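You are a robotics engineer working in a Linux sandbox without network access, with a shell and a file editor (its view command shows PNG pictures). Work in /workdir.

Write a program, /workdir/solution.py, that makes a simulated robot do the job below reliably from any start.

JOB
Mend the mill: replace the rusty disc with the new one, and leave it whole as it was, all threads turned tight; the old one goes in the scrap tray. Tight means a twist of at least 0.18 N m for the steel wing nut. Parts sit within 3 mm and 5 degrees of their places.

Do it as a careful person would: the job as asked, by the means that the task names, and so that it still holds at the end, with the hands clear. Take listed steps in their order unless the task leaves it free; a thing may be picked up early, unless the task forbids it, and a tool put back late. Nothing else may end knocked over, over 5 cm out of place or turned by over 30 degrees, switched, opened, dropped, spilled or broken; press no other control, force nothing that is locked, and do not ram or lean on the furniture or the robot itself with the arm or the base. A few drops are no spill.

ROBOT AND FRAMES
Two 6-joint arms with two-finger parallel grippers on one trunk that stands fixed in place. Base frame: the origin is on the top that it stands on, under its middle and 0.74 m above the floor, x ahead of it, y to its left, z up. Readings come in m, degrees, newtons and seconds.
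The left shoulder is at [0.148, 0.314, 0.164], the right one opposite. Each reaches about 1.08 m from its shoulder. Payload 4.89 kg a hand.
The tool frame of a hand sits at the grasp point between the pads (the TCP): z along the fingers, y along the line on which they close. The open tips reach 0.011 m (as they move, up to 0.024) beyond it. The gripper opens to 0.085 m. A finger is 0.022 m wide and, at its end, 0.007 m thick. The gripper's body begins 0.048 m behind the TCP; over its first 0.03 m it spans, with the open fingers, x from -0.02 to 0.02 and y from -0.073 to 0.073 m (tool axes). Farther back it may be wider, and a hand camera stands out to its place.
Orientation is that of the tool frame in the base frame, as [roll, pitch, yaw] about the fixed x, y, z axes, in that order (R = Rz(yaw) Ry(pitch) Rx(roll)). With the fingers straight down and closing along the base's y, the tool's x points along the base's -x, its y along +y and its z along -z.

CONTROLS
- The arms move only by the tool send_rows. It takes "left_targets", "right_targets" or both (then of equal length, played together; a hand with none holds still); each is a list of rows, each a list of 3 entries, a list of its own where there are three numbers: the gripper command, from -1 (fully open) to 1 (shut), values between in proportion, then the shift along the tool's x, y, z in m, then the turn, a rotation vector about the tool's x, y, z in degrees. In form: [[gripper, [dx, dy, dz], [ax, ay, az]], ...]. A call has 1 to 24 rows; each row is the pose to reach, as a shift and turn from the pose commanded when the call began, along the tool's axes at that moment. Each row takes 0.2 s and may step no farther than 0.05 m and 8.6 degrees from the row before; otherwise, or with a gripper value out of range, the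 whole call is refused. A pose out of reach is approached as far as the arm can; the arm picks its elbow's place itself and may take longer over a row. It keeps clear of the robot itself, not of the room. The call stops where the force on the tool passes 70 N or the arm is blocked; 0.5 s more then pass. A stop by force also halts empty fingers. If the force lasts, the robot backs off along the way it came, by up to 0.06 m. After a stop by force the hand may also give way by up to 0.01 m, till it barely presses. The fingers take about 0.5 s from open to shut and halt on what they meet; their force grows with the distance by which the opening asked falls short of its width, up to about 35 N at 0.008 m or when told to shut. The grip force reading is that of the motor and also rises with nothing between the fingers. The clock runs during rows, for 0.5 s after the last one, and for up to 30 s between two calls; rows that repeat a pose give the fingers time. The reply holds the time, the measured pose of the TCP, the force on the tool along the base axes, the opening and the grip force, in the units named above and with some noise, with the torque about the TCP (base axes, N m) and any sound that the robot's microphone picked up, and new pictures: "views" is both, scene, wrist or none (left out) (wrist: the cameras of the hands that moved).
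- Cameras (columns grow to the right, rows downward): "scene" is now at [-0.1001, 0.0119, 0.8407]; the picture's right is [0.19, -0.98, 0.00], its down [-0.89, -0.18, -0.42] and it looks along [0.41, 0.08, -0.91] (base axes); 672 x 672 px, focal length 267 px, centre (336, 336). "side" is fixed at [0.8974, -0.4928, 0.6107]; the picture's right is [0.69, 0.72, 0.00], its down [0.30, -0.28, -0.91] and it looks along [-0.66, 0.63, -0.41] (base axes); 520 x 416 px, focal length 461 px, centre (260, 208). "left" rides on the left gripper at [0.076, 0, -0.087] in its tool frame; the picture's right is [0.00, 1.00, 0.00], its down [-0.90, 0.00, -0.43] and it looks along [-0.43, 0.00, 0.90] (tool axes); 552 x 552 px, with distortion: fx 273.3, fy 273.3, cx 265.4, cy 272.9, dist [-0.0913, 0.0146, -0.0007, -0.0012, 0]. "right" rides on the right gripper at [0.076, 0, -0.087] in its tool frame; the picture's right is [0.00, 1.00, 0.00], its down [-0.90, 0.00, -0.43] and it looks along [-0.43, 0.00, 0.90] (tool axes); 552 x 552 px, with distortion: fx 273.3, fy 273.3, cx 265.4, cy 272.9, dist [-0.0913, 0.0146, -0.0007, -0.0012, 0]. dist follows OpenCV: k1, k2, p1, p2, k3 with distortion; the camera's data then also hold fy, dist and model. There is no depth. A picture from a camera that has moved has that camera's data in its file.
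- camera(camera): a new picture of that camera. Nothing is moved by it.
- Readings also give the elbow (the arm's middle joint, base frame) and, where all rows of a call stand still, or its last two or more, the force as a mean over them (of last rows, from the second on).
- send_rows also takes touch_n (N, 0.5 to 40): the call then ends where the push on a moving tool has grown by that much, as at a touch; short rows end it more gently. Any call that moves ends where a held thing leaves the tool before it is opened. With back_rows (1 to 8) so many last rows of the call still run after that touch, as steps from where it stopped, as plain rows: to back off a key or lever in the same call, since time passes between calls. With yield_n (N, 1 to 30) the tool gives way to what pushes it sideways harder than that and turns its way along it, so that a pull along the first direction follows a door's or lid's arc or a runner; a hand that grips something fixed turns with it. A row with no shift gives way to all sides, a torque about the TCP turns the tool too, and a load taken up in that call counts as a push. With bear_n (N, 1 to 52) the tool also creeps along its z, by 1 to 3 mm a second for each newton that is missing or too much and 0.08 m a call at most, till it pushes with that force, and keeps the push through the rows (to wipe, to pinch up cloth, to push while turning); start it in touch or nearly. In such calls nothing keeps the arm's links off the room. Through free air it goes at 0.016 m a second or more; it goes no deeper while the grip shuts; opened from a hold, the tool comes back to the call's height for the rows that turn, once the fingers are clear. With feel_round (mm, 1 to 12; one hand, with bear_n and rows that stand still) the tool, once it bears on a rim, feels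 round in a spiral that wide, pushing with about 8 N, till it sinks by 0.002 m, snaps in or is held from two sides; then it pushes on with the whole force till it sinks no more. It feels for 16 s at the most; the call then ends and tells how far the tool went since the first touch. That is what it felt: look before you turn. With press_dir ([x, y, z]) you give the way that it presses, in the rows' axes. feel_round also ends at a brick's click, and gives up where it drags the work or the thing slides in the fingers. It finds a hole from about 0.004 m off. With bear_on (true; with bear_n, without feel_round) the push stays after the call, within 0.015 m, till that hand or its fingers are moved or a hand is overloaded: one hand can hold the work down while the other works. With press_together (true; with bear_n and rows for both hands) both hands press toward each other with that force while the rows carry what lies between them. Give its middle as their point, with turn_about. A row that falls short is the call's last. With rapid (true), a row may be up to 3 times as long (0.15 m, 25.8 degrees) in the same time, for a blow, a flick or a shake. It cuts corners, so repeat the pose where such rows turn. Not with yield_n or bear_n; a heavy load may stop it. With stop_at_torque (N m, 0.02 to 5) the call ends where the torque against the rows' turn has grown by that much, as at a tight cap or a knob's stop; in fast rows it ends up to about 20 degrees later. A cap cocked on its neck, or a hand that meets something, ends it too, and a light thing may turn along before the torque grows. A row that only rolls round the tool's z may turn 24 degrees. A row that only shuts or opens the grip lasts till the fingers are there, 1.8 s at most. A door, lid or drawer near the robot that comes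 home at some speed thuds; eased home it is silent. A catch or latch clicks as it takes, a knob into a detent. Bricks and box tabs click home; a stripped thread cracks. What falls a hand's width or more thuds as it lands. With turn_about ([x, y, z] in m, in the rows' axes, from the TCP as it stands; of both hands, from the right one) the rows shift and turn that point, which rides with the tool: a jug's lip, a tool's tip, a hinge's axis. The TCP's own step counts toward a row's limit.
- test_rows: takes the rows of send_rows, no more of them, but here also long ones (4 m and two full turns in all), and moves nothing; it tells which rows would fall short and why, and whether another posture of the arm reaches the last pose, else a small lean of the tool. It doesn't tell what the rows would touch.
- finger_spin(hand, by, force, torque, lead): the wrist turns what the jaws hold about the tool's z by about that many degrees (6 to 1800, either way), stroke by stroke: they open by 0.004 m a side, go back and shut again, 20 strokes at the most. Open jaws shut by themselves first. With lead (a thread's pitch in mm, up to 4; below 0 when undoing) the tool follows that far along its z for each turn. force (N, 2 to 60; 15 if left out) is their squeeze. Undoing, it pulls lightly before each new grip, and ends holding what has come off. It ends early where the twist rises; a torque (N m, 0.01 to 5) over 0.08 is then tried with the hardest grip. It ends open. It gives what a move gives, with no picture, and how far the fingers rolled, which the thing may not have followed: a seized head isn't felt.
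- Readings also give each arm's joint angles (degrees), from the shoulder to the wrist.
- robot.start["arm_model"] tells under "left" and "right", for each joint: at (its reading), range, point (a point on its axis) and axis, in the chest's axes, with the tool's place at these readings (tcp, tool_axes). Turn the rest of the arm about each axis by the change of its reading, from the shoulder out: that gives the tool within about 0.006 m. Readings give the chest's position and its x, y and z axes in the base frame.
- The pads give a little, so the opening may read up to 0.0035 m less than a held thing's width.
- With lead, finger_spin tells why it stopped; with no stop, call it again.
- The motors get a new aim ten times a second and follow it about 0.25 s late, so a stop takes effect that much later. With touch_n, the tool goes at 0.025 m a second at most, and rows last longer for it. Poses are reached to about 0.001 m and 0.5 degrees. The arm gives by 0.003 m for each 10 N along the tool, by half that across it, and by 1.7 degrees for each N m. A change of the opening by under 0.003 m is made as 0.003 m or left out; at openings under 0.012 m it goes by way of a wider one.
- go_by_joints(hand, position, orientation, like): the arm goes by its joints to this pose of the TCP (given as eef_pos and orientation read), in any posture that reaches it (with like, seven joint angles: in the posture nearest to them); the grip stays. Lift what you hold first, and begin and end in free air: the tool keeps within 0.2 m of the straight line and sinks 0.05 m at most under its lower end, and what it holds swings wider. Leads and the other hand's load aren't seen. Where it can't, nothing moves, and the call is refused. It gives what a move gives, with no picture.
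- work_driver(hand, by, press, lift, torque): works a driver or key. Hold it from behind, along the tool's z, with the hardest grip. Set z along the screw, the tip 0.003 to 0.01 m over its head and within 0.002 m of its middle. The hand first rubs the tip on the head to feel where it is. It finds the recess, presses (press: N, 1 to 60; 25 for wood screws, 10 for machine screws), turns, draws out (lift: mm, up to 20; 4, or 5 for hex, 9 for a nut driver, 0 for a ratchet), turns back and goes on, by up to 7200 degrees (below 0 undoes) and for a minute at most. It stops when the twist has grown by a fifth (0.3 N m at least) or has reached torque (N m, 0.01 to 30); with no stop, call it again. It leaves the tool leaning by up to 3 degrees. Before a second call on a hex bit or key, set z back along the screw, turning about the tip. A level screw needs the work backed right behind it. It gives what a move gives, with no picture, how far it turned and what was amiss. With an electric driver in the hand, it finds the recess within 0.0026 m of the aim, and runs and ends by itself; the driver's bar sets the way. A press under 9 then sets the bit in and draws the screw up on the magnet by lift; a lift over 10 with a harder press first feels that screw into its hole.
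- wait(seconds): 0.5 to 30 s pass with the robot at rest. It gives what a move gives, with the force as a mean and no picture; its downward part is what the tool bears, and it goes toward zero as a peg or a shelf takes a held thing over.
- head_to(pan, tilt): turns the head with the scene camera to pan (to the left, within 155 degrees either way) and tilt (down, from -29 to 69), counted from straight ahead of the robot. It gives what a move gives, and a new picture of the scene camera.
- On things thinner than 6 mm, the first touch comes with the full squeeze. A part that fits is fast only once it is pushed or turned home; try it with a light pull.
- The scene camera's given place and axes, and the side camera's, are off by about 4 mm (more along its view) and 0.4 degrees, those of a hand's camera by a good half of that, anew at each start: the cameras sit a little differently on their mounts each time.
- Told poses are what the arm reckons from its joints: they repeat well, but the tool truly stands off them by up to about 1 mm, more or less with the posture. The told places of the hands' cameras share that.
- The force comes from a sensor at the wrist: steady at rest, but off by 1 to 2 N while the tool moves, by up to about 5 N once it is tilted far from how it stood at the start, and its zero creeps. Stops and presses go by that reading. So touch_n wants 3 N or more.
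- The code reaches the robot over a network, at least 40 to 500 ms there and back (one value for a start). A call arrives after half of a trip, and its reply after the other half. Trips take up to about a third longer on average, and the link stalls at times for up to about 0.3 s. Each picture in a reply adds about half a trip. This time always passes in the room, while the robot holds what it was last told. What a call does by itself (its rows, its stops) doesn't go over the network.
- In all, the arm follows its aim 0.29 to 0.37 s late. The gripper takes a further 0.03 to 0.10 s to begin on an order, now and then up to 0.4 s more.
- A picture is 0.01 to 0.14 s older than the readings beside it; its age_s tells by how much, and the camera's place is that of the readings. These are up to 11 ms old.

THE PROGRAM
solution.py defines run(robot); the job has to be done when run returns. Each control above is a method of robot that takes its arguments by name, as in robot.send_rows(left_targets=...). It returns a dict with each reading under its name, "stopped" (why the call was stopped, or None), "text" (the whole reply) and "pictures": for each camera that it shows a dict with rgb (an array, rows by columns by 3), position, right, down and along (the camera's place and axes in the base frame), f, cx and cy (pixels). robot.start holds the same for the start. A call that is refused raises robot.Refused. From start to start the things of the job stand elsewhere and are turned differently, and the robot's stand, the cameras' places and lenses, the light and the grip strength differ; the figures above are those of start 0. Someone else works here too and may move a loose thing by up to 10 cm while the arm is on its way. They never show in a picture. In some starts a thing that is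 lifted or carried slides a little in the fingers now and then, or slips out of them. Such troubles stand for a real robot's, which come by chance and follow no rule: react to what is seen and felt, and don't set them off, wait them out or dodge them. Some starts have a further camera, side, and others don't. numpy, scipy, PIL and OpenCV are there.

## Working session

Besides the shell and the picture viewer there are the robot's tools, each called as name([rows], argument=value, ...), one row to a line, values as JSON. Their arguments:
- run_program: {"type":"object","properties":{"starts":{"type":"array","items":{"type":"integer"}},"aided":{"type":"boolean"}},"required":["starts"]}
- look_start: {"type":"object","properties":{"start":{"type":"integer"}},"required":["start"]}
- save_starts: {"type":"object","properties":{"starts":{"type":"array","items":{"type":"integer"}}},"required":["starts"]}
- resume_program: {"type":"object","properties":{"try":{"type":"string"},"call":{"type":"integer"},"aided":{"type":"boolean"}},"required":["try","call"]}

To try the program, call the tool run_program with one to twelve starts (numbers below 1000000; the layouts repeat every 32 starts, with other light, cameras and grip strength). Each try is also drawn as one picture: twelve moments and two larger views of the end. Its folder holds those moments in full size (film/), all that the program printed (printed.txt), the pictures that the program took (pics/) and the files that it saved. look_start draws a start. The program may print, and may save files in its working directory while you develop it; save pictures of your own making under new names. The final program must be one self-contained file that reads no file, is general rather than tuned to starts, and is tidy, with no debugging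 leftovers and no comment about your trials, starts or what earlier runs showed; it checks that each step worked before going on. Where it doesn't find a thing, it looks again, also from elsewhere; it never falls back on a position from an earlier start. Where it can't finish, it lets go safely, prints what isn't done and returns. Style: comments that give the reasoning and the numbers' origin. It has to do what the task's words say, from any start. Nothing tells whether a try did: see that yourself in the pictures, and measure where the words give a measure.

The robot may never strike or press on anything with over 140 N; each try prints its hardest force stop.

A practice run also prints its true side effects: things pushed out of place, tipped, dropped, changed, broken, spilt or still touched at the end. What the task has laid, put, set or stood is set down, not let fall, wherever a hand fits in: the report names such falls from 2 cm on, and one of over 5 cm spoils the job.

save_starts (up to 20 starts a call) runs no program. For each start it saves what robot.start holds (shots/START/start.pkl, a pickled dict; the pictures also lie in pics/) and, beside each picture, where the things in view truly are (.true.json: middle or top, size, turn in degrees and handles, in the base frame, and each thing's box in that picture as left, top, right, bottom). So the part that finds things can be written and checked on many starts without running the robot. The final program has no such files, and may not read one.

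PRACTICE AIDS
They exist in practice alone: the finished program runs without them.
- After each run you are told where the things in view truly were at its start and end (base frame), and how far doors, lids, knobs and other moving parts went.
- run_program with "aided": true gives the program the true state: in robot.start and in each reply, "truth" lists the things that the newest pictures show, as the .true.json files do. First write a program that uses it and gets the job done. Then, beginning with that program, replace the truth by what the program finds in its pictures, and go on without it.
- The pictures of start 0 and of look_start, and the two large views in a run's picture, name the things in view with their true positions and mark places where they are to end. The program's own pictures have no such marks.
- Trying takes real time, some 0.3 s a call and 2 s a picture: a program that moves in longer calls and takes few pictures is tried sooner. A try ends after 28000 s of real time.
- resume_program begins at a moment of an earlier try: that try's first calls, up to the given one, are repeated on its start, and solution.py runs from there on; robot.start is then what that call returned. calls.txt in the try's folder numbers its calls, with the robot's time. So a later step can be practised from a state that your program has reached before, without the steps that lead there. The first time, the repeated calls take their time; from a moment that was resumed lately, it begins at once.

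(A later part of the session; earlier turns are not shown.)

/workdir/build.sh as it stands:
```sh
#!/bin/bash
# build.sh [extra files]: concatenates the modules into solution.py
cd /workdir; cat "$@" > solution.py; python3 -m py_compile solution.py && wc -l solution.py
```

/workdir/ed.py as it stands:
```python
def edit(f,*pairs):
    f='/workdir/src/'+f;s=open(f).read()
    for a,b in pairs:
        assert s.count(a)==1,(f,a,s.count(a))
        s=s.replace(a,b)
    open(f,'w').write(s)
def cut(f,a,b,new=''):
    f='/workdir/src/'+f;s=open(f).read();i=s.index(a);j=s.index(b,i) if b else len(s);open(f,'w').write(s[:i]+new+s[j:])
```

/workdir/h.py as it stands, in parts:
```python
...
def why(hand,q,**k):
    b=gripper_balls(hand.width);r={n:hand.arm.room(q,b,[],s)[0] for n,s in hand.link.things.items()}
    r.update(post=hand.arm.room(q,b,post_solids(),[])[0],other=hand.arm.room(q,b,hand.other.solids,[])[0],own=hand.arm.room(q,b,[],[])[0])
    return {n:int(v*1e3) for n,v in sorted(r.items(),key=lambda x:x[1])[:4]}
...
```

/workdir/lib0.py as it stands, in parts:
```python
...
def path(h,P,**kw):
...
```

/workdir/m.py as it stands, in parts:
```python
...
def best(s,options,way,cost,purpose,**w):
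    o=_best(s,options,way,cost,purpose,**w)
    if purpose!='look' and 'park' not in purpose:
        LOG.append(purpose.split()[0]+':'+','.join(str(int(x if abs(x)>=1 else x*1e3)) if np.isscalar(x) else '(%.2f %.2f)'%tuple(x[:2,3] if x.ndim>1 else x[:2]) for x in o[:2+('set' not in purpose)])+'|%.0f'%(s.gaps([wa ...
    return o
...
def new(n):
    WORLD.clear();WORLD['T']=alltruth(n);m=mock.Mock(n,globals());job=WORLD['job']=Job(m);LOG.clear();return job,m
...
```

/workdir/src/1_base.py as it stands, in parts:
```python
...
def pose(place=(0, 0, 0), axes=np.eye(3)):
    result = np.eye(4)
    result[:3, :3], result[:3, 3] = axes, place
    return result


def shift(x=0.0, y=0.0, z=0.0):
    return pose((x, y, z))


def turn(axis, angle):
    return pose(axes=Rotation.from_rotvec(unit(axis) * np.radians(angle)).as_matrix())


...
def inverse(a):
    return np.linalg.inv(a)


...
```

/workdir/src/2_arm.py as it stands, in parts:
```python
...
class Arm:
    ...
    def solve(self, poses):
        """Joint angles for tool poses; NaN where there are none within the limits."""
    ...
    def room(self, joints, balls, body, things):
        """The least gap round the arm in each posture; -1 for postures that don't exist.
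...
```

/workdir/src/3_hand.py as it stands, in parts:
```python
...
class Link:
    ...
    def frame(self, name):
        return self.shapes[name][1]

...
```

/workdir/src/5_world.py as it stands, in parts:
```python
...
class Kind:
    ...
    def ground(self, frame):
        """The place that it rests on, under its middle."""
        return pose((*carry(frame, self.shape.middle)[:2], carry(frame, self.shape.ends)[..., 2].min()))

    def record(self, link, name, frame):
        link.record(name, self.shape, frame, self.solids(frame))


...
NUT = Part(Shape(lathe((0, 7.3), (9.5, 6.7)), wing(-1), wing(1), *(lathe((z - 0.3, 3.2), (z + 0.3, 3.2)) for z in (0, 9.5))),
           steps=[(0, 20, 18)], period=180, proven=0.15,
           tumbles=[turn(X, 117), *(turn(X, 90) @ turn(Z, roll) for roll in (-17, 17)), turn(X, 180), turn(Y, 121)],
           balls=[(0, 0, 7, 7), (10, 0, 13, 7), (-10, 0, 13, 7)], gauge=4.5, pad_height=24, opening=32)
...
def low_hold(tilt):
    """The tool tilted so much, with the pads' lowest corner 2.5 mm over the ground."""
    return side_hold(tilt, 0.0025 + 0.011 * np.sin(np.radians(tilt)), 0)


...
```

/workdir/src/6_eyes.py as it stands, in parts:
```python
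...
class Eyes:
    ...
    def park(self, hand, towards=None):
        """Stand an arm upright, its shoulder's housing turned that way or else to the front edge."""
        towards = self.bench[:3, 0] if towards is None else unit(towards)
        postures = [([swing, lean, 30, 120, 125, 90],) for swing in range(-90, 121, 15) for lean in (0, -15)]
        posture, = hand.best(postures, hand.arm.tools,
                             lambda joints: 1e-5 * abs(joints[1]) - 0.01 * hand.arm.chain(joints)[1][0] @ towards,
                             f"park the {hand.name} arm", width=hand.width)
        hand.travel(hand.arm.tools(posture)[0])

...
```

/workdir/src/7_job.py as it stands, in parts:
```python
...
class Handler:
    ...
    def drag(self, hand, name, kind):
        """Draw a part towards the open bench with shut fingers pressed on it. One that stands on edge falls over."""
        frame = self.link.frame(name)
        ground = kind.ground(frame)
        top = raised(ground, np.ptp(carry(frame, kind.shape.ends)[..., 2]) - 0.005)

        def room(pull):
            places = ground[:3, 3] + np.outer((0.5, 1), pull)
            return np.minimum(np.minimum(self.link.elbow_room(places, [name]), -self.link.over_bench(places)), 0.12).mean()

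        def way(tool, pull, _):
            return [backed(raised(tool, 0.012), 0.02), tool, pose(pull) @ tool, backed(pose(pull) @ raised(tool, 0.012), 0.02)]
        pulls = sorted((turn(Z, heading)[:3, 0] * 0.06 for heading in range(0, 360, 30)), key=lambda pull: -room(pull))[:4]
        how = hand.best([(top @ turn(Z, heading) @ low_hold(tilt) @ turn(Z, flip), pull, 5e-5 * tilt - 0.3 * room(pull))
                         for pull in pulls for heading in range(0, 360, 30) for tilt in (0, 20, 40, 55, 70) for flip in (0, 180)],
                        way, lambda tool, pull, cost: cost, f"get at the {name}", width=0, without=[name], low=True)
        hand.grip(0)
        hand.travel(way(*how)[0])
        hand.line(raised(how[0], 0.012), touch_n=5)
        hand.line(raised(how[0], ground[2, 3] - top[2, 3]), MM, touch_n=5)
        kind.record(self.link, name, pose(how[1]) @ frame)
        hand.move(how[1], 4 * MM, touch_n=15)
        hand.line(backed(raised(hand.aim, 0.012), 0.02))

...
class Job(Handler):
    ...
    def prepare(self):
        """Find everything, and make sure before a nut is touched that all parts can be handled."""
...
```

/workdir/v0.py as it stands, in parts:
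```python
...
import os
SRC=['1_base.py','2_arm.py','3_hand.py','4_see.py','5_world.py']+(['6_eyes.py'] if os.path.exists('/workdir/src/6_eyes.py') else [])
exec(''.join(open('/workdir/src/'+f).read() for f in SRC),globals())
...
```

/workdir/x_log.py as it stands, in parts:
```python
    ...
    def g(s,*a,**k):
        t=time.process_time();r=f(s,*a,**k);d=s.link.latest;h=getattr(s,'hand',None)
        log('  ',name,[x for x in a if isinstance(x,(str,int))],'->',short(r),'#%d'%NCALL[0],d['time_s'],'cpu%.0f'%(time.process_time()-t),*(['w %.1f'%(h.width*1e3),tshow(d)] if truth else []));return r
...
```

```bash
cd /workdir; cat src/4_see.py; cat x_log.py; cat h.py
```

```text
# ---------------------------------------------------------------- fitting shapes to pictures
# Steel mirrors the bench and the light varies, so things are known by their edges: a shape is a
# set of convex pieces, and its outlines are moved until they lie on edges in the pictures.

SURE = 0.3                    # a value of match (see there) that chance doesn't give


def lathe(*profile, at=np.eye(4)):
    """Corners (mm) of a turned piece, from pairs of place along z and radius."""
    angles = np.arange(28) * 2 * np.pi / 28
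    return carry(at, [(r * np.cos(a), r * np.sin(a), z) for z, r in profile for a in angles])


def block(xs, ys, zs):
    return np.array(list(product(xs, ys, zs)), float)


class Shape:
    def __init__(self, *pieces):
        self.planes, ends, normals = [], [], []
        for corners in pieces:
            hull = ConvexHull(np.asarray(corners) * MM)
            self.planes.append(np.unique(hull.equations.round(7), axis=0))
            for face, neighbours in enumerate(hull.neighbors):
                for corner, other in enumerate(neighbours):
                    pair = hull.equations[[face, other], :3]
                    if other > face and pair[0] @ pair[1] < 0.99999:
                        ends.append(hull.points[np.delete(hull.simplices[face], corner)])
                        normals.append(pair)
        self.ends, self.normals = np.array(ends), np.array(normals)
        self.sharp = (self.normals[:, 0] * self.normals[:, 1]).sum(1) < 0.5
        corners = self.ends.reshape(-1, 3)
        self.middle = (corners.min(0) + corners.max(0)) / 2
        self.size = norm(corners - self.middle).max()

    def hides(self, points, eye, margin=-0.2 * MM):
        """Whether the shape, grown by the margin, lies between the eye and each of the points."""
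        hidden = np.zeros(len(points), bool)
        near = np.flatnonzero(sight_gaps(points, eye, self.middle[None])[:, 0] < self.size + margin)
        for planes in self.planes:
            here, there = (p @ planes[:, :3].T + planes[:, 3] - margin for p in (points[near], eye))
            with np.errstate(divide="ignore", invalid="ignore"):
                cut = here / (here - there)
            enter = np.where(here > 0, np.where(there > 0, 2, cut), 0).max(1)
            hidden[near] |= enter < np.where((here <= 0) & (there > 0), cut, 1).min(1)
        return hidden

    def outline(self, eye, spacing):
        """Evenly spaced points on the silhouettes and sharp edges seen from the eye, and their directions."""
        facing = np.einsum("ek,efk->ef", eye - self.ends[:, 0], self.normals) > 0
        ends = self.ends[(facing[:, 0] != facing[:, 1]) | (self.sharp & facing.any(1))]
        ways = ends[:, 1] - ends[:, 0]
        reach = np.cumsum(norm(ways))
        marks = np.arange(spacing / 2, reach[-1], spacing)
        edge = np.searchsorted(reach, marks)
        points = ends[edge, 1] - unit(ways[edge]) * (reach[edge] - marks)[:, None]
        shown = ~self.hides(points, eye)
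        return points[shown], unit(ways[edge])[shown]


def sight_gaps(points, eye, places):
    """How near the lines of sight from the eye to the points come to each of some places."""
    length, ways = norm(points - eye)[:, None], unit(points - eye)
    along = ways @ (places - eye).T
    nearest = np.clip(along, 0, length)
    return np.sqrt(np.maximum(norm(places - eye) ** 2 - 2 * nearest * along + nearest ** 2, 0))


def sample(image, pixels):
    """The image between its pixels, for any array of (column, row)."""
    flat = np.asarray(pixels, np.float32).reshape(-1, 2) - 0.5
    padded = np.resize(flat, (-(-len(flat) // 1024), 1024, 2))
    values = cv2.remap(image, padded, None, cv2.INTER_LINEAR, borderMode=cv2.BORDER_REPLICATE)
    return values.reshape(-1, *image.shape[2:])[:len(flat)].reshape(np.shape(pixels)[:-1] + image.shape[2:])


class View:
    """A picture of a hand's camera, and what stood in the way when it was taken."""

    FAINT = 0.035                                      # a slope of log colour per pixel that is barely an edge

    def __init__(self, hand, picture, robot, shapes):
        self.hand, self.robot, self.shapes = hand, robot, shapes
        self.told = pose(picture["position"], np.column_stack([picture[k] for k in ("right", "down", "along")]))
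        self.focal = np.array([picture["f"], picture.get("fy", picture["f"])])
        self.centre, self.lens = np.array([picture["cx"], picture["cy"]]), picture.get("dist", np.zeros(5))
        self.size = np.array(picture["rgb"].shape[1::-1])
        # In logarithms a shadow only adds a constant, and halving the grey part favours changes of colour.
        self.logs = np.log(cv2.GaussianBlur(picture["rgb"].astype(np.float32), (0, 0), 0.9) + 15)
        down, right = np.gradient(self.logs - self.logs.mean(2, keepdims=True) / 2, axis=(0, 1))
        xx, yy, xy = ((a * b).sum(2) for a, b in ((right, right), (down, down), (right, down)))
        self.slopes = np.dstack([xx + yy, xx - yy, 2 * xy])
        # Edge directions with their angles doubled, so that dark on light counts like light on dark.
        self.grain = self.slopes / (self.slopes[..., :1] + self.FAINT ** 2)

    @property
    def camera(self):
        return self.told @ self.hand.mount_error

    def project(self, points, camera=None):
        local = carry(inverse(self.camera if camera is None else camera), points)
        x, y = np.moveaxis(np.clip(local[..., :2] / np.maximum(local[..., 2:], 1e-4), -1.6, 1.6), -1, 0)
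        (k1, k2, p1, p2, k3), r = self.lens, x * x + y * y
        grow = 1 + r * (k1 + r * (k2 + r * k3))
        return self.centre + self.focal * np.stack([x * grow + 2 * p1 * x * y + p2 * (r + 2 * x * x),
                                                    y * grow + 2 * p2 * x * y + p1 * (r + 2 * y * y)], -1)

    def shows(self, points, without=(), margin=1.5 * MM):
        """Whether points are in the picture, and behind neither the robot nor a known thing."""
        eye, pixels = self.camera[:3, 3], self.project(points)
        shown = ((pixels > 5) & (pixels < self.size - 5)).all(1)
        shown[shown] = (sight_gaps(points[shown], eye, self.robot[:, :3]) > self.robot[:, 3] + margin).all(1)
        for name, (shape, frame) in self.shapes.items():
            if name not in without:
                shown[shown] = ~shape.hides(carry(inverse(frame), points[shown]), carry(inverse(frame), eye), margin)
        return shown

    def outline(self, shape, frame, without=(), spacing=3):
        """A shape's outline points here (its own frame; so many pixels apart), the directions
        across them in the picture, and the share of the outline that these points are."""
        eye = carry(inverse(frame), self.camera[:3, 3])
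        points, ways = shape.outline(eye, spacing * norm(eye - shape.middle) / self.focal[0])
        along = unit(self.project(carry(frame, points + MM * ways)) - self.project(carry(frame, points)))
        shown = self.shows(carry(frame, points), without)
        return points[shown], along[shown, ::-1] * (1, -1), shown.mean()


def doubled(across):
    return np.stack([across[..., 0] ** 2 - across[..., 1] ** 2, 2 * across[..., 0] * across[..., 1]], -1)


def match(views, shape, frame, without=(), moves=np.zeros((1, 3))):
    """How well the outlines lie on edges, 1 at best and about 0 by chance, for each of some
    small moves of the shape. What is hidden counts a little against it."""
    total, weight = np.zeros(len(moves)), 1e-9
    for view in views:
        points, across, share = view.outline(shape, frame, without)
        if len(points):
            middle = carry(frame, points.mean(0))
            pixels = view.project(carry(frame, points)) + (view.project(middle + moves) - view.project(middle))[:, None]
            total += share * (sample(view.grain, pixels)[..., 1:] * doubled(across)).sum(2).mean(1)
        weight += share
    return total / max(weight, 0.6)


def proof(views, shape, frame, without=()):
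    """Like match, but in each view the weakest side or direction of the outline counts.

    A small shape can lie along any long edge by chance, but not all round.
    """
    bins, worst = np.array([turn(Z, angle)[:2, 0] for angle in range(0, 360, 60)]).T, []
    for view in views:
        points, across, _ = view.outline(shape, frame, without)
        pixels = view.project(carry(frame, np.vstack([shape.middle, points])))
        agree = (sample(view.grain, pixels)[1:, 1:] * doubled(across)).sum(1)
        weights = np.hstack([np.maximum(unit(pixels[1:] - pixels[0]) @ bins, 0), (1 + doubled(across) @ bins) / 2]) ** 2
        worst.append((agree @ weights / (weights.sum(0) + 1)).min())
    return np.mean(worst)


def setting(views, shape, frame, without=()):
    """How plain the ground round a shape is (0 to 1), and by how much the shape is greyer than it."""
    middle, grid = carry(frame, shape.middle), block(*[np.linspace(-1, 1, 25)] * 2, [0])
    ground = (*middle[:2], carry(frame, shape.ends)[..., 2].min()) + grid[norm(grid) < 1] * (shape.size + 0.013)
    plain, round_it, on_it = [], [], []
    for view in views:
        behind = shape.hides(carry(inverse(frame), ground), carry(inverse(frame), view.camera[:3, 3]), 4 * MM)
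        pixels = view.project(ground[view.shows(ground, without, 4 * MM) & ~behind])
        inside = carry(frame, 0.8 * view.outline(shape, frame, without, 1.5)[0] + 0.2 * shape.middle)
        if len(pixels) and len(inside):
            plain += list(sample(view.grain, pixels)[:, 0] < 0.5)
            round_it += list(sample(view.logs, pixels) @ (1, 0, -1))
            on_it += list(sample(view.logs, view.project(inside)) @ (1, 0, -1))
    return (np.mean(plain), np.median(round_it) - np.percentile(on_it, 30)) if plain else (0, 0)


def search(views, shape, frames, reach, step, without=()):
    """Pairs of match and frame, the best first: each frame at its best move along the bench."""
    moves = block(*[np.arange(-reach, reach + step / 2, step)] * 2, [0])
    scores = [match(views, shape, frame, without, moves) for frame in frames]
    found = [(score.max(), pose(moves[score.argmax()]) @ frame) for score, frame in zip(scores, frames)]
    return sorted(found, key=lambda entry: -entry[0])


def nudge(values):
    """A small change of pose: three shifts in mm and three turns in degrees."""
    return pose(np.multiply(values[:3], MM), Rotation.from_rotvec(np.radians(values[3:])).as_matrix())


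def nudged(frame, values):
    """A frame shifted along the base's axes and turned about them where it is."""
    return pose(frame[:3, 3]) @ nudge(values) @ pose(axes=frame[:3, :3])


# Which values of a nudge a fit may change: 0 to 5 move the shape, 6 to 11 the camera on the hand.
ON_BENCH, LEANING = [0, 1, 5], [0, 1, 2, 3, 4, 5]
WITH_MOUNT = ON_BENCH + [6, 7, 8, 9, 10, 11]


def fit(views, shape, frame, without=(), free=ON_BENCH, reaches=(6, 4, 3, 2, 2)):
    """Move a shape onto the edges of some views, looking so many pixels to either side.

    The camera's seat is held near its told place, which the data sheet has within 3 mm and 0.25 degrees.
    """
    hand, spread = views[0].hand, np.eye(12)[free]
    stiffness, moved = spread @ np.repeat([1e-3, 1e-3, 3.0 ** -2, 0.25 ** -2], 3), np.zeros(len(free))
    for reach in reaches:
        steps, slopes, misses, weights = np.arange(-reach - 0.5, reach + 0.6, 0.25), [], [], []
        for view in views:
            points, across, _ = view.outline(shape, frame, without)
            if not len(points):
                continue

            def place(values):
                return view.project(carry(nudged(frame, values[:6]), points), view.camera @ nudge(values[6:]))
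            pixels = place(np.zeros(12))
            seen = sample(view.slopes, pixels[:, None] + steps[:, None] * across[:, None])
            square = np.maximum((seen[..., 1:] * doubled(across)[:, None]).sum(2), 0)
            peaks = (square[:, 1:-1] > square[:, :-2]) & (square[:, 1:-1] >= square[:, 2:])
            worth = peaks * (square / (square + (2 * View.FAINT) ** 2) * np.exp(-0.7 * (steps / reach) ** 2))[:, 1:-1]
            # The peak's middle is the mean of the pixel round it, weighted by the strength.
            near = square * (np.abs(steps - steps[1 + worth.argmax(1), None]) < 1.1) + 1e-12
            misses.append(near @ steps / near.sum(1))
            weights.append(worth.max(1))
            slopes.append(np.column_stack([((place(0.1 * one) - pixels) * across).sum(1) / 0.1 for one in spread]))
        if not misses:
            break
        slopes, misses, weights, change = np.vstack(slopes), np.hstack(misses), np.hstack(weights), 0 * moved
        for _ in range(5):
            # Neighbouring points err together, by about a pixel: ten of them count as one.
            trust = 0.1 * weights / (1 + ((misses - slopes @ change) / (0.35 * reach)) ** 2)
            normal = slopes.T * trust @ slopes + np.diag(stiffness)
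            change = np.linalg.solve(normal, slopes.T * trust @ misses - stiffness * moved)
        values, moved = change @ spread, moved + change
        frame, hand.mount_error = nudged(frame, values[:6]), hand.mount_error @ nudge(values[6:])
    return frame


def best_fit(views, shape, frames, reach, step, without=()):
    """Match and frame of the best of some frames on the bench, after search and fit."""
    fitted = [fit(views, shape, frame, without) for _, frame in search(views, shape, frames, reach, step, without)[:3]]
    return max(((match(views, shape, frame, without)[0], frame) for frame in fitted), key=lambda entry: entry[0])


# development logging (never part of the final file)
import traceback,time,pickle,sys
np.set_printoptions(precision=1,suppress=True,linewidth=200)
LOGF=open('log.txt','w')
def log(*a): print(*a,file=LOGF,flush=True)
def tlist(d):
    t=d.get('truth') or []
    return t.get('things',[]) if isinstance(t,dict) else t
def tshow(d,keys=('nut','disc','yoke')):
    return ' '.join('%s%s/%s'%(x['name'].split()[-1][0] if 'disc' not in x['name'] else x['name'][0].upper(),[round(v*1e3) for v in x['centre']],x.get('tilt')) for x in tlist(d) if any(k in x['name'] for k in keys)).replace(', ',',')
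_call=Link.call
NCALL=[0]
def call(s,control,**k):
    d=_call(s,control,**k);NCALL[0]+=1
    why=d.get('stopped') or ''
    if 'out of reach' in d.get('text',''): why+=str([l for l in d['text'].split('\n') if 'out of reach' in l])
    snd=[l for l in d.get('text','').split('\n') if 'sound' in l.lower() or 'hear' in l.lower()]
    h='left' if 'left_targets' in k else 'right'
    if 'feel_round' in k: log('    FEEL',[l for l in d['text'].split('\n') if 'feel' in l or 'felt' in l or 'touch' in l])
    if (why or snd) and control=='send_rows':
        log('    #%d'%NCALL[0],d['time_s'],why.replace('the force on the tool ','').split(';')[0][:170].replace('changed by as much as was asked','touch').replace(' (%s hand)'%h,''),snd or '',np.array(d[h+'_eef_pos'])*1e3,d[h+'_wrist_force'],d[h+'_width'])
    return d
Link.call=call
def allows(s,p):
    NCALL[0]+=1;p=thinned(p,24)
    try: text=s.link.robot.test_rows(**s.rows(p))["text"]
    except s.link.robot.Refused as e: text='fall short REFUSED '+str(e)
    r="fall short" not in text
    if not r: log('    refused #%d'%NCALL[0],p[-1][:3,3]*1e3,sys._getframe(1).f_code.co_name,text[:120].replace('\n',' '))
    return r
Hand.allows=allows
def short(x):
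    if isinstance(x,np.ndarray) and x.shape==(4,4): return '<%s up%.2f y%.0f>'%((x[:3,3]*1e3).round(1),x[2,2],np.degrees(np.arctan2(x[1,0],x[0,0])))
    if isinstance(x,(tuple,list)): return '('+','.join(map(short,x[:4]))+')'
    if isinstance(x,(float,np.floating)): return '%.3g'%x
    return str(x) if isinstance(x,(str,int,np.integer,bool,np.bool_,type(None))) else '.'
def wrap(cls,name,truth=True):
    f=getattr(cls,name)
    def g(s,*a,**k):
        t=time.process_time();r=f(s,*a,**k);d=s.link.latest;h=getattr(s,'hand',None)
        log('  ',name,[x for x in a if isinstance(x,(str,int))],'->',short(r),'#%d'%NCALL[0],d['time_s'],'cpu%.0f'%(time.process_time()-t),*(['w %.1f'%(h.width*1e3),tshow(d)] if truth else []));return r
    setattr(cls,name,g)
for n in('clasp','let_go'): wrap(Handler,n)
for n in('run_down','poke','tighten'): wrap(Job,n,False)
for n in('spot','spot_mill','measure_mill'): wrap(Eyes,n,False)
wrap(Handler,'landing',False)
def truth_error(s,kind,f):
    c=carry(f,kind.shape.middle);T=[np.array(t.get('centre') or t['top']) for t in tlist(s.link.latest) if {id(NUT):'nut',id(DISC):'disc',id(TRAY):'nix'}[id(kind)] in t['name']]
    return min(((c-t)*1e3 for t in T),key=lambda v:norm(v[:2]),default=None)
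_find=Eyes.find
def find(s,name,kind):
    n=len(SHOTS);f=_find(s,name,kind);log('   find',name,short(f),'err',truth_error(s,kind,f),'views',len(SHOTS)-n,'proof %.2f'%proof([LAST[0]],kind.shape,f,[name]),'#%d'%NCALL[0],s.link.latest['time_s']);return f
Eyes.find=find
_on=Eyes.on_axis
def on_axis(s,name,kind,home,far):
    n=len(SHOTS);r=_on(s,name,kind,home,far)
    if len(SHOTS)>n: log('   on_axis',name,short(r),'views',len(SHOTS)-n,'match %.2f'%match([LAST[0]],kind.shape,home@shift(z=r[0])@turn(Z,r[1]),[name])[0] if r else '','#%d'%NCALL[0],tshow(s.link.latest))
    return r
Eyes.on_axis=on_axis
SHOTS=[];LAST=[None];SHOTF=open('shots.pk','wb')
_shoot=Eyes.shoot
def shoot(s,hand):
    v=LAST[0]=_shoot(s,hand);d=s.link.latest;f=sys._getframe(1)
    while f.f_code.co_name in('look','look_round'): f=f.f_back
    SHOTS.append(0);pic=dict(d['pictures'][hand.name]);pic['rgb']=cv2.imencode('.png',pic['rgb'])[1]
    pickle.dump(dict(tag=f.f_code.co_name+' '+str(f.f_locals.get('name','')),call=NCALL[0],hand=hand.name,pic=pic,truth=tlist(d),tool=hand.pose,width=hand.width,mount=hand.mount_error,mill=s.mill,bench=s.bench,frames={k:x[1] for k,x in s.link.shapes.items()},joints={h.name:h.joints for h in s.link.hands.values()}),SHOTF);SHOTF.flush()
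    return v
Eyes.shoot=shoot
_best=Hand.best
def best(s,options,way,cost,purpose,**w):
    o=_best(s,options,way,cost,purpose,**w)
    if purpose!='look' and 'park' not in purpose: log('   best',purpose,short(o),'gap %.0f'%(s.gaps([way(*o)],w['width'],w.get('without',()))[0]*1e3))
    return o
Hand.best=best
_persist=Job.persist
def persist(s,step):
    def logged():
        try: step()
        except Exception as e:
            log('FAIL',repr(e),'#%d'%NCALL[0],s.link.latest['time_s'],' < '.join(f.name for f in traceback.extract_tb(e.__traceback__)[::-1]),tshow(s.link.latest));raise
    r=_persist(s,logged);log('DONE' if r else 'GAVE UP',getattr(step,'func',step).__name__,'#%d'%NCALL[0],s.link.latest['time_s'],'cpu %.0f'%time.process_time(),tshow(s.link.latest));return r
Job.persist=persist

_force=Hand.force
def force(s,goal):
    r=_force(s,goal);f=sys._getframe(1)
    if f.f_code.co_name=='press_wing':
        l=f.f_locals;F=(r-l['rest'])@l['nut'][:3,:3];e=carry(inverse(l['nut'])@s.pose,l['edge']);PW.append('%.0f@%.0f/%.0fN'%(100*np.cross(e,F)[2],np.degrees(np.arctan2(-e[1],e[0])),norm(F)))
    return r
Hand.force=force;PW=[]
_pw=Job.press_wing
def press_wing(s,*a):
    PW.clear();r=_pw(s,*a);log('    press',r,' '.join(PW));return r
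Job.press_wing=press_wing
_pick=Handler.pick_up
def pick_up(s,name,kind,frame,hold,*a):
    log('   pick',name,short(frame),'tilt %.0f'%np.degrees(np.arccos(np.clip(-(frame@hold)[2,2],-1,1))),'to axis %.0f'%np.degrees(np.arccos(np.clip(-hold[2,2],-1,1))),short(a));return _pick(s,name,kind,frame,hold,*a)
Handler.pick_up=pick_up
# offline: rebuild the program's state at a recorded picture, on a kinematic mock
import sys,time,glob,types,numpy as np,mock,sh2,vis
from PIL import Image,ImageDraw
np.set_printoptions(precision=2,suppress=True,linewidth=200)
exec(''.join(open(f).read() for f in sorted(glob.glob('/workdir/src/*.py'))),globals())
def put(m,joints,width=None):
    for h,q in joints.items():
        T=m.T[h]=m.arm[h].tools(q)[0];m.d[h+'_eef_pos']=T[:3,3].tolist();m.d[h+'_orientation']=Rotation.from_matrix(T[:3,:3]).as_euler('xyz',degrees=True).tolist()
        m.d[h+'_joint angles']=np.insert(q,2,0).tolist()
def view_of(job,s):
    H=job.link.hands;robot=np.vstack([post_balls(),*(h.arm.balls(s['joints'][n],s['width'] if n==s['hand'] else .085) for n,h in H.items())])
    v=View(H[s['hand']],s['pic'],robot,job.link.shapes);v.rgb=s['pic']['rgb'];return v
def rebuild(run,k,L=None):
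    L=L or sh2.load(run);s=L[k];m=mock.Mock(3,globals());put(m,s['joints']);m.d[s['hand']+'_width']=s['width'];m.start=m.d
    job=Job(m);e=job.eyes;link=job.link;e.hand=link.hands[L[2]['hand']];e.hand.opening=s['width'];t=s if k>6 or len(L)<8 else L[7]
    e.hand.mount_error=next(x['mount'] for x in L[max(k,7):]+[s] if x['hand']==e.hand.name)
    e.set_mill(t['mill'],t['bench']);e.views=[view_of(job,x) for x in L[:7]]
    link.things['room']=bench_solids(e.bench,np.sign(e.hand.arm.shoulder@e.bench[:3,1]));link.over_bench=box(e.bench,(-BENCH_DEPTH,-BENCH_HALF,-1),(0,BENCH_HALF,2));e.map_bench()
    if 'rusty disc' not in s['frames']: link.forget('rusty disc')
    for n,f in s['frames'].items():
        if n=='yoke': job.slide=(inverse(e.mill)@f)[2,3];link.record('yoke',YOKE,f,yoke_solids(e.mill,job.slide))
        elif n!='mill': (NUT if 'nut' in n else DISC if 'disc' in n else TRAY).record(link,n,f)
    return job,L
def why(hand,q,**k):
    b=gripper_balls(hand.width);r={n:hand.arm.room(q,b,[],s)[0] for n,s in hand.link.things.items()}
    r.update(post=hand.arm.room(q,b,post_solids(),[])[0],other=hand.arm.room(q,b,hand.other.solids,[])[0],own=hand.arm.room(q,b,[],[])[0])
    return {n:int(v*1e3) for n,v in sorted(r.items(),key=lambda x:x[1])[:4]}
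def overlay(view,items,box=None,z=2):
    I=Image.fromarray(view.rgb);box=box or (0,0,552,552)
    I=I.crop(box).resize((int((box[2]-box[0])*z),int((box[3]-box[1])*z)),Image.BICUBIC);d=ImageDraw.Draw(I)
    for shape,frame,wo in items:
        p,a,_=view.outline(shape,frame,wo)
        for u,v in (view.project(carry(frame,p))-box[:2])*z: d.ellipse([u-1,v-1,u+1,v+1],fill=(0,255,255))
    return I
def around(view,p,r):
    u,v=view.project(np.array(p)).astype(int);return (u-r,v-r,u+r,v+r)
def map_picture(e,z=3):
    cells=e.cells();out=[]
    for view in e.views:
        shown=view.shows(cells.reshape(-1,3),margin=.008).reshape(cells.shape[:2]);rgb=sample(view.rgb,view.project(cells))*shown[...,None];out.append(rgb)
    c=e.link.things['clutter'][0](cells+.1*Z);out.append(np.dstack([(c<-.024)*255,(c<0)*128,0*c]).astype(np.uint8))
    return [Image.fromarray(o.astype(np.uint8)).resize((240*z//2,140*z//2)) for o in out]
```

```bash
cd /workdir; cat m.py; cat dm.py; cat > /tmp/t2.py <<'E'
import sys; sys.path.insert(0,'/workdir')
import os; os.chdir('/workdir')
from m import *
from h import why
n=int(sys.argv[1]);LOOK[0]=False;rng=np.random.default_rng(n)
job,mm=new(n);job.prepare();link=job.link;e=job.eyes
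name,kind,p,att='first nut',NUT,(0.053,-0.336),turn(X,117)
f=att;kind.record(link,name,pose((*p,0))@inverse(kind.ground(f))@f)
hand=job.hand;frame=link.frame(name)
e.park(hand,hand.arm.shoulder-frame[:3,3]);print(hand.joints,hand.arm.shoulder)
o=hand.other;top=pose((*p,0.012))
T=[top@turn(Z,h)@low_hold(t)@turn(Z,fl) for h in range(0,360,30) for t in (0,20,40,55,70) for fl in(0,180)]
I=[(h,t,fl) for h in range(0,360,30) for t in (0,20,40,55,70) for fl in(0,180)]
q=o.arm.solve(T);g=o.room(0,without=[name])(q)
for i in np.argsort(-g)[:10]: print(I[i],int(g[i]*1e3),q[i].round(),why(o,q[i]))
E
python3 /tmp/t2.py 1
```

```text
# kinematic rehearsal of the whole job with perfect eyes
from h import *
import mock
def alltruth(n):
    T={}
    for k in (n+32*k for k in range(6)): T={**mock.truths(k),**T}
    if n%32==0: T['leaflet']={'centre':[-.204,-.198,0],'yaw':90}
    T.setdefault('leaflet',{'centre':[.4,.25,0],'yaw':90});T.setdefault('nix scrap',{'top':[.08,.22,0],'yaw':90})
    return T
LOG=[];WORLD={};LOOK=[True]
def survey(e):
    link=e.link;T=WORLD['T'];yk=T['mill yoke'];f=1 if abs(yk['yaw'])<90 else -1
    mill=mill_pose(.1+f*.024,yk['centre'][1],0 if f>0 else 180);e.set_mill(mill,aimed(carry(mill,(-SHAFT_HEIGHT,0,MILL_INSET)),Z,mill[:3,2]))
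    e.hand=link.hands['right' if f<0 else 'left'];link.things['room']=bench_solids(e.bench,np.sign(e.hand.arm.shoulder@e.bench[:3,1]))
    link.over_bench=box(e.bench,(-BENCH_DEPTH,-BENCH_HALF,-1),(0,BENCH_HALF,2))
    l=T['leaflet'];link.things['clutter']=[box(pose((*l['centre'][:2],0))@turn(Z,l['yaw']),(-.24,-.12,0),(.24,.12,.28))]
    e.park(e.hand.other);t=T['nix scrap'];TRAY.record(link,'tray',pose((*t['top'][:2],0))@turn(Z,t['yaw']));DISC.record(link,'new disc',pose((*T['new disc']['centre'][:2],0)))
def find(e,name,kind):
    f=e.link.frame(name)
    if LOOK[0]: e.look(carry(f,kind.shape.middle),.18+kind.radius,without=[name])
    return f
def on_axis(e,name,kind,home,far):
    if name not in e.link.shapes or not mounted(e.link.frame(name)): return None
    v=[]
    for k in range(2*LOOK[0]): v.append(e.look(carry(home,kind.shape.middle),.16+kind.radius,v,[name]))
    return 0,0
Eyes.survey,Eyes.find,Eyes.on_axis=survey,find,on_axis
Eyes.shoot=lambda e,h:types.SimpleNamespace(told=h.pose@CAMERA)
Handler.clasp=lambda s,n,g:s.hand.grip(g or .036)
_send=Hand.send
def send(s,poses,**o):
    fr=sys._getframe(2).f_code.co_name;up=sys._getframe(1).f_code.co_name
    if o.get('touch_n')==3.5: _send(s,poses[:8]);return True
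    if o.get('touch_n')==16 and abs(WORLD['job'].slide)>.01: _send(s,straight(s.aim,pose(WORLD['job'].outward*.008)@poses[-1],.01));return True
    if up=='poke' and o: _send(s,poses[:2]);return True
    if up=='run_down':
        WORLD['n']=WORLD.get('n',0)+1;_send(s,poses);return WORLD['n']%(24+int(sys.argv[-1])%2)==0
    return _send(s,poses)
Hand.send=send;Job.press_wing=lambda *a:True;Hand.force=lambda s,g:0*Z
_best=Hand.best
def best(s,options,way,cost,purpose,**w):
    o=_best(s,options,way,cost,purpose,**w)
    if purpose!='look' and 'park' not in purpose:
        LOG.append(purpose.split()[0]+':'+','.join(str(int(x if abs(x)>=1 else x*1e3)) if np.isscalar(x) else '(%.2f %.2f)'%tuple(x[:2,3] if x.ndim>1 else x[:2]) for x in o[:2+('set' not in purpose)])+'|%.0f'%(s.gaps([way(*o)],w['width'],w.get('without',()))[0]*1e3))
    return o
Hand.best=best
def new(n):
    WORLD.clear();WORLD['T']=alltruth(n);m=mock.Mock(n,globals());job=WORLD['job']=Job(m);LOG.clear();return job,m
if __name__=='__main__':
  for n in map(int,sys.argv[1:]):
    job,m=new(n);t=time.time()
    for what,step in job.steps():
        try: step()
        except Trouble as e: LOG.append(f'\n   FAIL {what}: {e}');break
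    else: job.stand_clear()
    print(n,WORLD['T']['mill yoke']['centre'][1],'t',int(m.t),'cpu',int(time.time()-t),' '.join(LOG),flush=True)
import sys; sys.path.insert(0,'/workdir')
import os; os.chdir('/workdir')
from m import *
n=int(sys.argv[1]);LOOK[0]=False;rng=np.random.default_rng(n)
job,mm=new(n);job.prepare();job.ready('new disc',DISC);link=job.link;e=job.eyes;W=e.hand;O=W.other
what=sys.argv[2];kind=NUT if what[0]=='n' else DISC;name='first nut' if kind is NUT else 'new disc'
rests=[r for r in kind.rests if (upright(r) if what[1]=='s' else -.7<r[2,2]<.5 and (kind is DISC or abs(r[2,1])>.5))]
e.park(W);parked={W.name:W.joints,O.name:O.joints}
def feas(hand,frame):
    ex,ro=pinches(kind,frame)
    if kind is NUT: ro=ro._replace(holds=[h for h in ro.holds if upright(frame) or abs(h[0][0,1])>.9])
    for c,p in (('#',ex),('+',ro)):
        if (hand.gaps([pinch_way(frame@h) for h,_ in p.holds],p.opening,[name])>.001).any(): return c
    g=kind.ground(frame);top=np.array([*g[:2,3],carry(frame,kind.shape.ends)[...,2].max()*.7])
    room=lambda p:min(link.elbow_room(p,[name]),-link.over_bench(p),.12)
    pushes=[turn(Z,h)[:3,0]*.04 for h in range(0,360,30)];pushes=[p for p in pushes if room(g[:3,3]+p)>min(room(g[:3,3])+.005,.06)]
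    T=[turn(Z,a)@low_hold(t)@turn(Z,f) for a in range(0,360,30) for t in (0,20,40,55,70) for f in (0,180)]
    r=''
    st=[(pose(g[:3,3]-(kind.radius+.018)*unit(p))@t,p) for p in pushes for t in T]
    ok=hand.gaps([[backed(s),s] for s,p in st],0)>.001;st=[x for x,o in zip(st,ok) if o]
    if (hand.gaps([[pose(1.3*p)@s,backed(pose(1.3*p)@s)] for s,p in st],0,[name])>.001).any(): r='s'
    st=[pose(top)@t for t in T];ok=hand.gaps([[backed(s),raised(s,.015),s] for s in st],0,[name])>.001;st=[x for x,o in zip(st,ok) if o]
    if (hand.gaps([[pose(p)@s,backed(pose(p)@s)] for s in st for p in pushes],0,[name])>.001).any(): r='b' if r else 'd'
    return r
sg=np.sign(W.arm.shoulder[1]);x0=e.bench[0,3];sx=-e.bench[0,0]
ys=np.arange(-.56,.31,.025)*-sg
for d in np.arange(.02,.42,.025):
    row=['','']
    for y in ys:
        p=np.array([x0+sx*d,y,0])
        if link.elbow_room(p,[name])<kind.radius*.6: row[0]+=' ';row[1]+=' ';continue
        frame=pose(p+Z*e.floor(kind,p))@rests[rng.integers(len(rests))];kind.record(link,name,frame)
        r=feas(W,frame);row[0]+=r or 'X'
        if r in('#','+'): row[1]+='.';continue
        r2='X'
        for swing in (-90,0,120,200):
            put(mm,{W.name:np.array([swing,0,30,120,125,90.])});link.latest=mm.d
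            r2=feas(O,frame) or 'X'
            if r2!='X': break
        put(mm,parked);link.latest=mm.d;row[1]+=r2
    print('%5.2f'%(x0+sx*d),row[0],'|',row[1],flush=True)
[120.   0.  30. 120. 125.  90.] [ 0.06 -0.42  0.16]
(150, 40, 0) 0 [ 92.  45.  89. 156. 125.  55.] {'other': -16, 'room': 25, 'new disc': 25, 'first nut': 29}
(150, 40, 180) 0 [  92.   45.   89.  156.  125. -125.] {'other': -16, 'room': 25, 'new disc': 25, 'first nut': 29}
(150, 55, 180) -2 [  95.   51.   90.  172.  138. -129.] {'other': -12, 'post': -2, 'second nut': 16, 'room': 23}
(150, 55, 0) -2 [ 95.  51.  90. 172. 138.  51.] {'other': -12, 'post': -2, 'room': 8, 'second nut': 16}
(180, 55, 0) -10 [ 97.  55.  68. 113. 144. 102.] {'other': -33, 'post': 0, 'room': 8, 'first nut': 28}
(180, 55, 180) -10 [ 97.  55.  68. 113. 144. -78.] {'other': -33, 'post': 0, 'mill': 0, 'yoke': 0}
(90, 20, 0) -10 [ 79.  39.  93. 151.  86. -10.] {'other': -10, 'mill': 2, 'room': 27, 'first nut': 29}
(120, 20, 0) -13 [ 83.  40.  91. 149.  98.  22.] {'other': -13, 'new disc': 25, 'room': 27, 'first nut': 30}
(0, 70, 180) -13 [62. 61. 56. 65. 34. 33.] {'other': -38, 'mill': 1, 'clutter': 5, 'new disc': 5}
(60, 20, 0) -14 [ 75.  39.  91. 144.  76. -43.] {'other': -14, 'mill': -3, 'room': 27, 'first nut': 30}
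```

```bash
cd /workdir; cat >> /tmp/t2.py <<'E'
for sw in (-165,-120,-90,-45,0,45,90,120,135,150,165):
  for lean in (0,-15,15,-30):
    qq=np.array([sw,lean,30,120,125,90.]);put(mm,{hand.name:qq});link.latest=mm.d
    g=o.room(0,without=[name])(q);print(sw,lean,int(g.max()*1e3),(g>0).sum(),I[g.argmax()],'self %d'%(hand.room()(qq)[0]*1e3),end=' | ')
  print()
E
python3 /tmp/t2.py 1 | tail -11
```

```text
-165 0 0 0 (150, 40, 0) self 45 | -165 -15 0 0 (150, 40, 0) self 45 | -165 15 0 0 (150, 40, 0) self 45 | -165 -30 0 0 (150, 40, 0) self 45 | 
-120 0 0 0 (150, 40, 0) self 56 | -120 -15 0 0 (150, 40, 0) self 56 | -120 15 0 0 (150, 40, 0) self 56 | -120 -30 0 0 (150, 40, 0) self 56 | 
-90 0 0 0 (150, 40, 0) self 101 | -90 -15 0 0 (150, 40, 0) self 101 | -90 15 0 0 (150, 40, 0) self 98 | -90 -30 0 0 (150, 40, 0) self 101 | 
-45 0 0 0 (150, 40, 0) self 80 | -45 -15 0 0 (150, 40, 0) self 80 | -45 15 0 0 (150, 40, 0) self 46 | -45 -30 0 0 (150, 40, 0) self 54 | 
0 0 -3 0 (150, 55, 0) self 65 | 0 -15 -3 0 (150, 55, 0) self 65 | 0 15 -3 0 (150, 55, 0) self -74 | 0 -30 -3 0 (150, 55, 0) self 65 | 
45 0 -13 0 (0, 70, 180) self 86 | 45 -15 -13 0 (0, 70, 180) self 86 | 45 15 -13 0 (0, 70, 180) self 86 | 45 -30 -13 0 (0, 70, 180) self 86 | 
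90 0 0 0 (150, 40, 0) self 7 | 90 -15 0 0 (150, 40, 0) self 100 | 90 15 0 0 (150, 40, 0) self -109 | 90 -30 0 0 (150, 40, 0) self 100 | 
120 0 0 0 (150, 40, 0) self 32 | 120 -15 0 0 (150, 40, 0) self 83 | 120 15 0 0 (150, 40, 0) self -88 | 120 -30 0 0 (150, 40, 0) self 83 | 
135 0 0 0 (150, 40, 0) self 62 | 135 -15 0 0 (150, 40, 0) self 62 | 135 15 0 0 (150, 40, 0) self -20 | 135 -30 0 0 (150, 40, 0) self 62 | 
150 0 0 0 (150, 40, 0) self 50 | 150 -15 0 0 (150, 40, 0) self 50 | 150 15 0 0 (150, 40, 0) self 50 | 150 -30 0 0 (150, 40, 0) self 50 | 
165 0 0 0 (150, 40, 0) self 45 | 165 -15 0 0 (150, 40, 0) self 45 | 165 15 0 0 (150, 40, 0) self 45 | 165 -30 0 0 (150, 40, 0) self 45 | 
```

```bash
cd /workdir; python3 - <<'E'
from ed import *
edit('7_job.py',("""        how = hand.best([(top @ turn(Z, heading) @ low_hold(tilt) @ turn(Z, flip), pull, 5e-5 * tilt - 0.3 * room(pull))
                         for pull in pulls for heading in range(0, 360, 30) for tilt in (0, 20, 40, 55, 70) for flip in (0, 180)],
                        way, lambda tool, pull, cost: cost, f"get at the {name}", width=0, without=[name], low=True)
""","""        # Best is the pads' lowest corner, 8 mm from their middle, on the part's middle.
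        presses = [(top @ turn(Z, heading) @ shift(x=off - 0.008 * (tilt > 0)) @ low_hold(tilt) @ turn(Z, flip), 5e-5 * tilt + off)
                   for heading in range(0, 360, 15) for tilt in (0, 20, 35, 45, 55, 70) for flip in (0, 180) for off in (0, 0.008)]
        how = hand.best([(tool, pull, cost - 0.3 * room(pull)) for pull in pulls for tool, cost in presses],
                        way, lambda tool, pull, cost: cost, f"get at the {name}", width=0, without=[name], low=True)
"""))
edit('6_eyes.py',("range(-90, 121, 15)","range(-90, 166, 15)"))
E
time python3 /tmp/tt.py 1
```

```text
first nut (0.05, -0.2) ok [-0.   -0.17  0.02] ['get:(0.05 -0.20),(-0.05 0.03),-22|18'] cpu 2 51.388692172567744
first nut (0.053, -0.336) ok [ 0.   -0.3   0.01] ['get:(0.04 -0.33),(-0.05 0.03),-4|1'] cpu 10 164.9999999999999
first nut (0.087, -0.319) ok [-0.   -0.14  0.  ] ['set:(-0.00 -0.14),0|10'] cpu 7 111.544089411335
first nut (0.125, -0.06) ok [ 0.09 -0.11  0.  ] ['get:(0.14 -0.07),(-0.03 -0.05),-19|14'] cpu 5 -2.7837438858410906
first nut (0.2, -0.07) ok [ 0.19 -0.13  0.01] ['get:(0.20 -0.07),(-0.00 -0.06),-14|3'] cpu 4 20.251290239178758
new disc (0.05, -0.2) ok [ 0.11 -0.2   0.04] ['get:(0.05 -0.20),(0.06 0.00),-34|15'] cpu 2 26.59054664912756
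new disc (0.123, 0.072) ok [-0.   -0.14  0.  ] ['set:(-0.00 -0.14),0|18'] cpu 12 109.92177400774648
new disc (0.17, -0.09) ok [ 0.15 -0.15  0.04] ['get:(0.17 -0.09),(-0.03 -0.05),-21|22'] cpu 4 23.521369673920674
real	0m45.830s
user	0m45.204s
sys	0m0.646s
```

```bash
cd /workdir; (python3 m.py 0 1 2 > /tmp/a.txt 2>&1 &  python3 m.py 19 3 17 > /tmp/b.txt 2>&1; wait); cut -c1-420 /tmp/a.txt /tmp/b.txt
```

```text
0 0.1 t 572 cpu 24 handle:75,0,17|15 handle:75,0,17|15 handle:66,0,13|6 set:(0.20 0.04),0|18 set:(0.22 0.14),0|12 turn:0|7 set:(0.20 -0.26),0|11 turn:-15|7 slide:-1,75,0|6 set:(0.14 -0.12),10|13 slide:-1,75,0|6 turn:15|7 tighten:40,10,-6|10 turn:0|7 tighten:10,10,-6|10
1 0.0 t 609 cpu 39 handle:75,30,17|15 handle:75,-15,17|15 handle:74,-20,13|3 set:(-0.00 -0.14),0|19 set:(-0.00 -0.24),0|12 turn:0|7 set:(-0.02 -0.30),0|12 turn:-15|7 slide:-1,75,0|6 set:(0.09 0.23),20|11 slide:-1,75,0|6 turn:15|7 tighten:40,10,-6|10 turn:0|7 tighten:10,10,-6|10
2 -0.1 t 584 cpu 30 handle:79,-20,7|10 handle:75,0,17|15 handle:66,0,13|6 set:(-0.00 -0.12),0|18 set:(-0.00 -0.22),0|14 turn:-5|7 set:(-0.00 -0.30),0|12 turn:-15|7 slide:-1,75,0|6 set:(0.17 0.08),10|12 slide:-1,75,0|6 turn:5|2 tighten:25,10,-6|9 turn:0|7 tighten:10,10,-6|10
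19 0.05 t 610 cpu 47 handle:75,20,17|15 handle:79,-40,7|2 handle:74,24,9|3 set:(-0.00 -0.15),0|21 set:(-0.00 -0.25),0|11 turn:0|7 set:(-0.02 -0.31),0|14 turn:-10|5 slide:-1,85,-15|7 set:(0.07 0.15),20|13 slide:-1,85,-15|7 turn:15|7 tighten:25,85,6|10 turn:-20|4 tighten:0,85,6|10
3 0.1 t 622 cpu 55 handle:75,10,17|15 handle:83,25,7|5 handle:72,16,13|5 set:(-0.00 -0.14),0|21 set:(-0.00 -0.24),0|11 turn:0|7 set:(-0.02 -0.30),0|12 turn:-5|2 slide:1,85,15|7 set:(0.04 0.19),20|10 slide:1,85,15|7 turn:15|7 tighten:25,85,6|10 turn:5|7 tighten:15,85,6|10
17 -0.05 t 598 cpu 43 handle:83,40,7|6 handle:75,0,17|15 handle:66,-4,13|6 set:(-0.00 -0.13),0|14 set:(-0.00 -0.23),0|12 turn:20|4 set:(-0.00 -0.31),0|11 turn:-15|7 slide:-1,75,0|6 set:(0.04 0.15),10|10 slide:-1,75,0|6 turn:10|5 tighten:20,85,6|10 turn:0|7 tighten:10,85,6|10
```

```bash
cd /workdir; rm -rf old/src_043; cp -r src old/src_043; ./build.sh src/*.py x_log.py
```

```text
2108 solution.py
```

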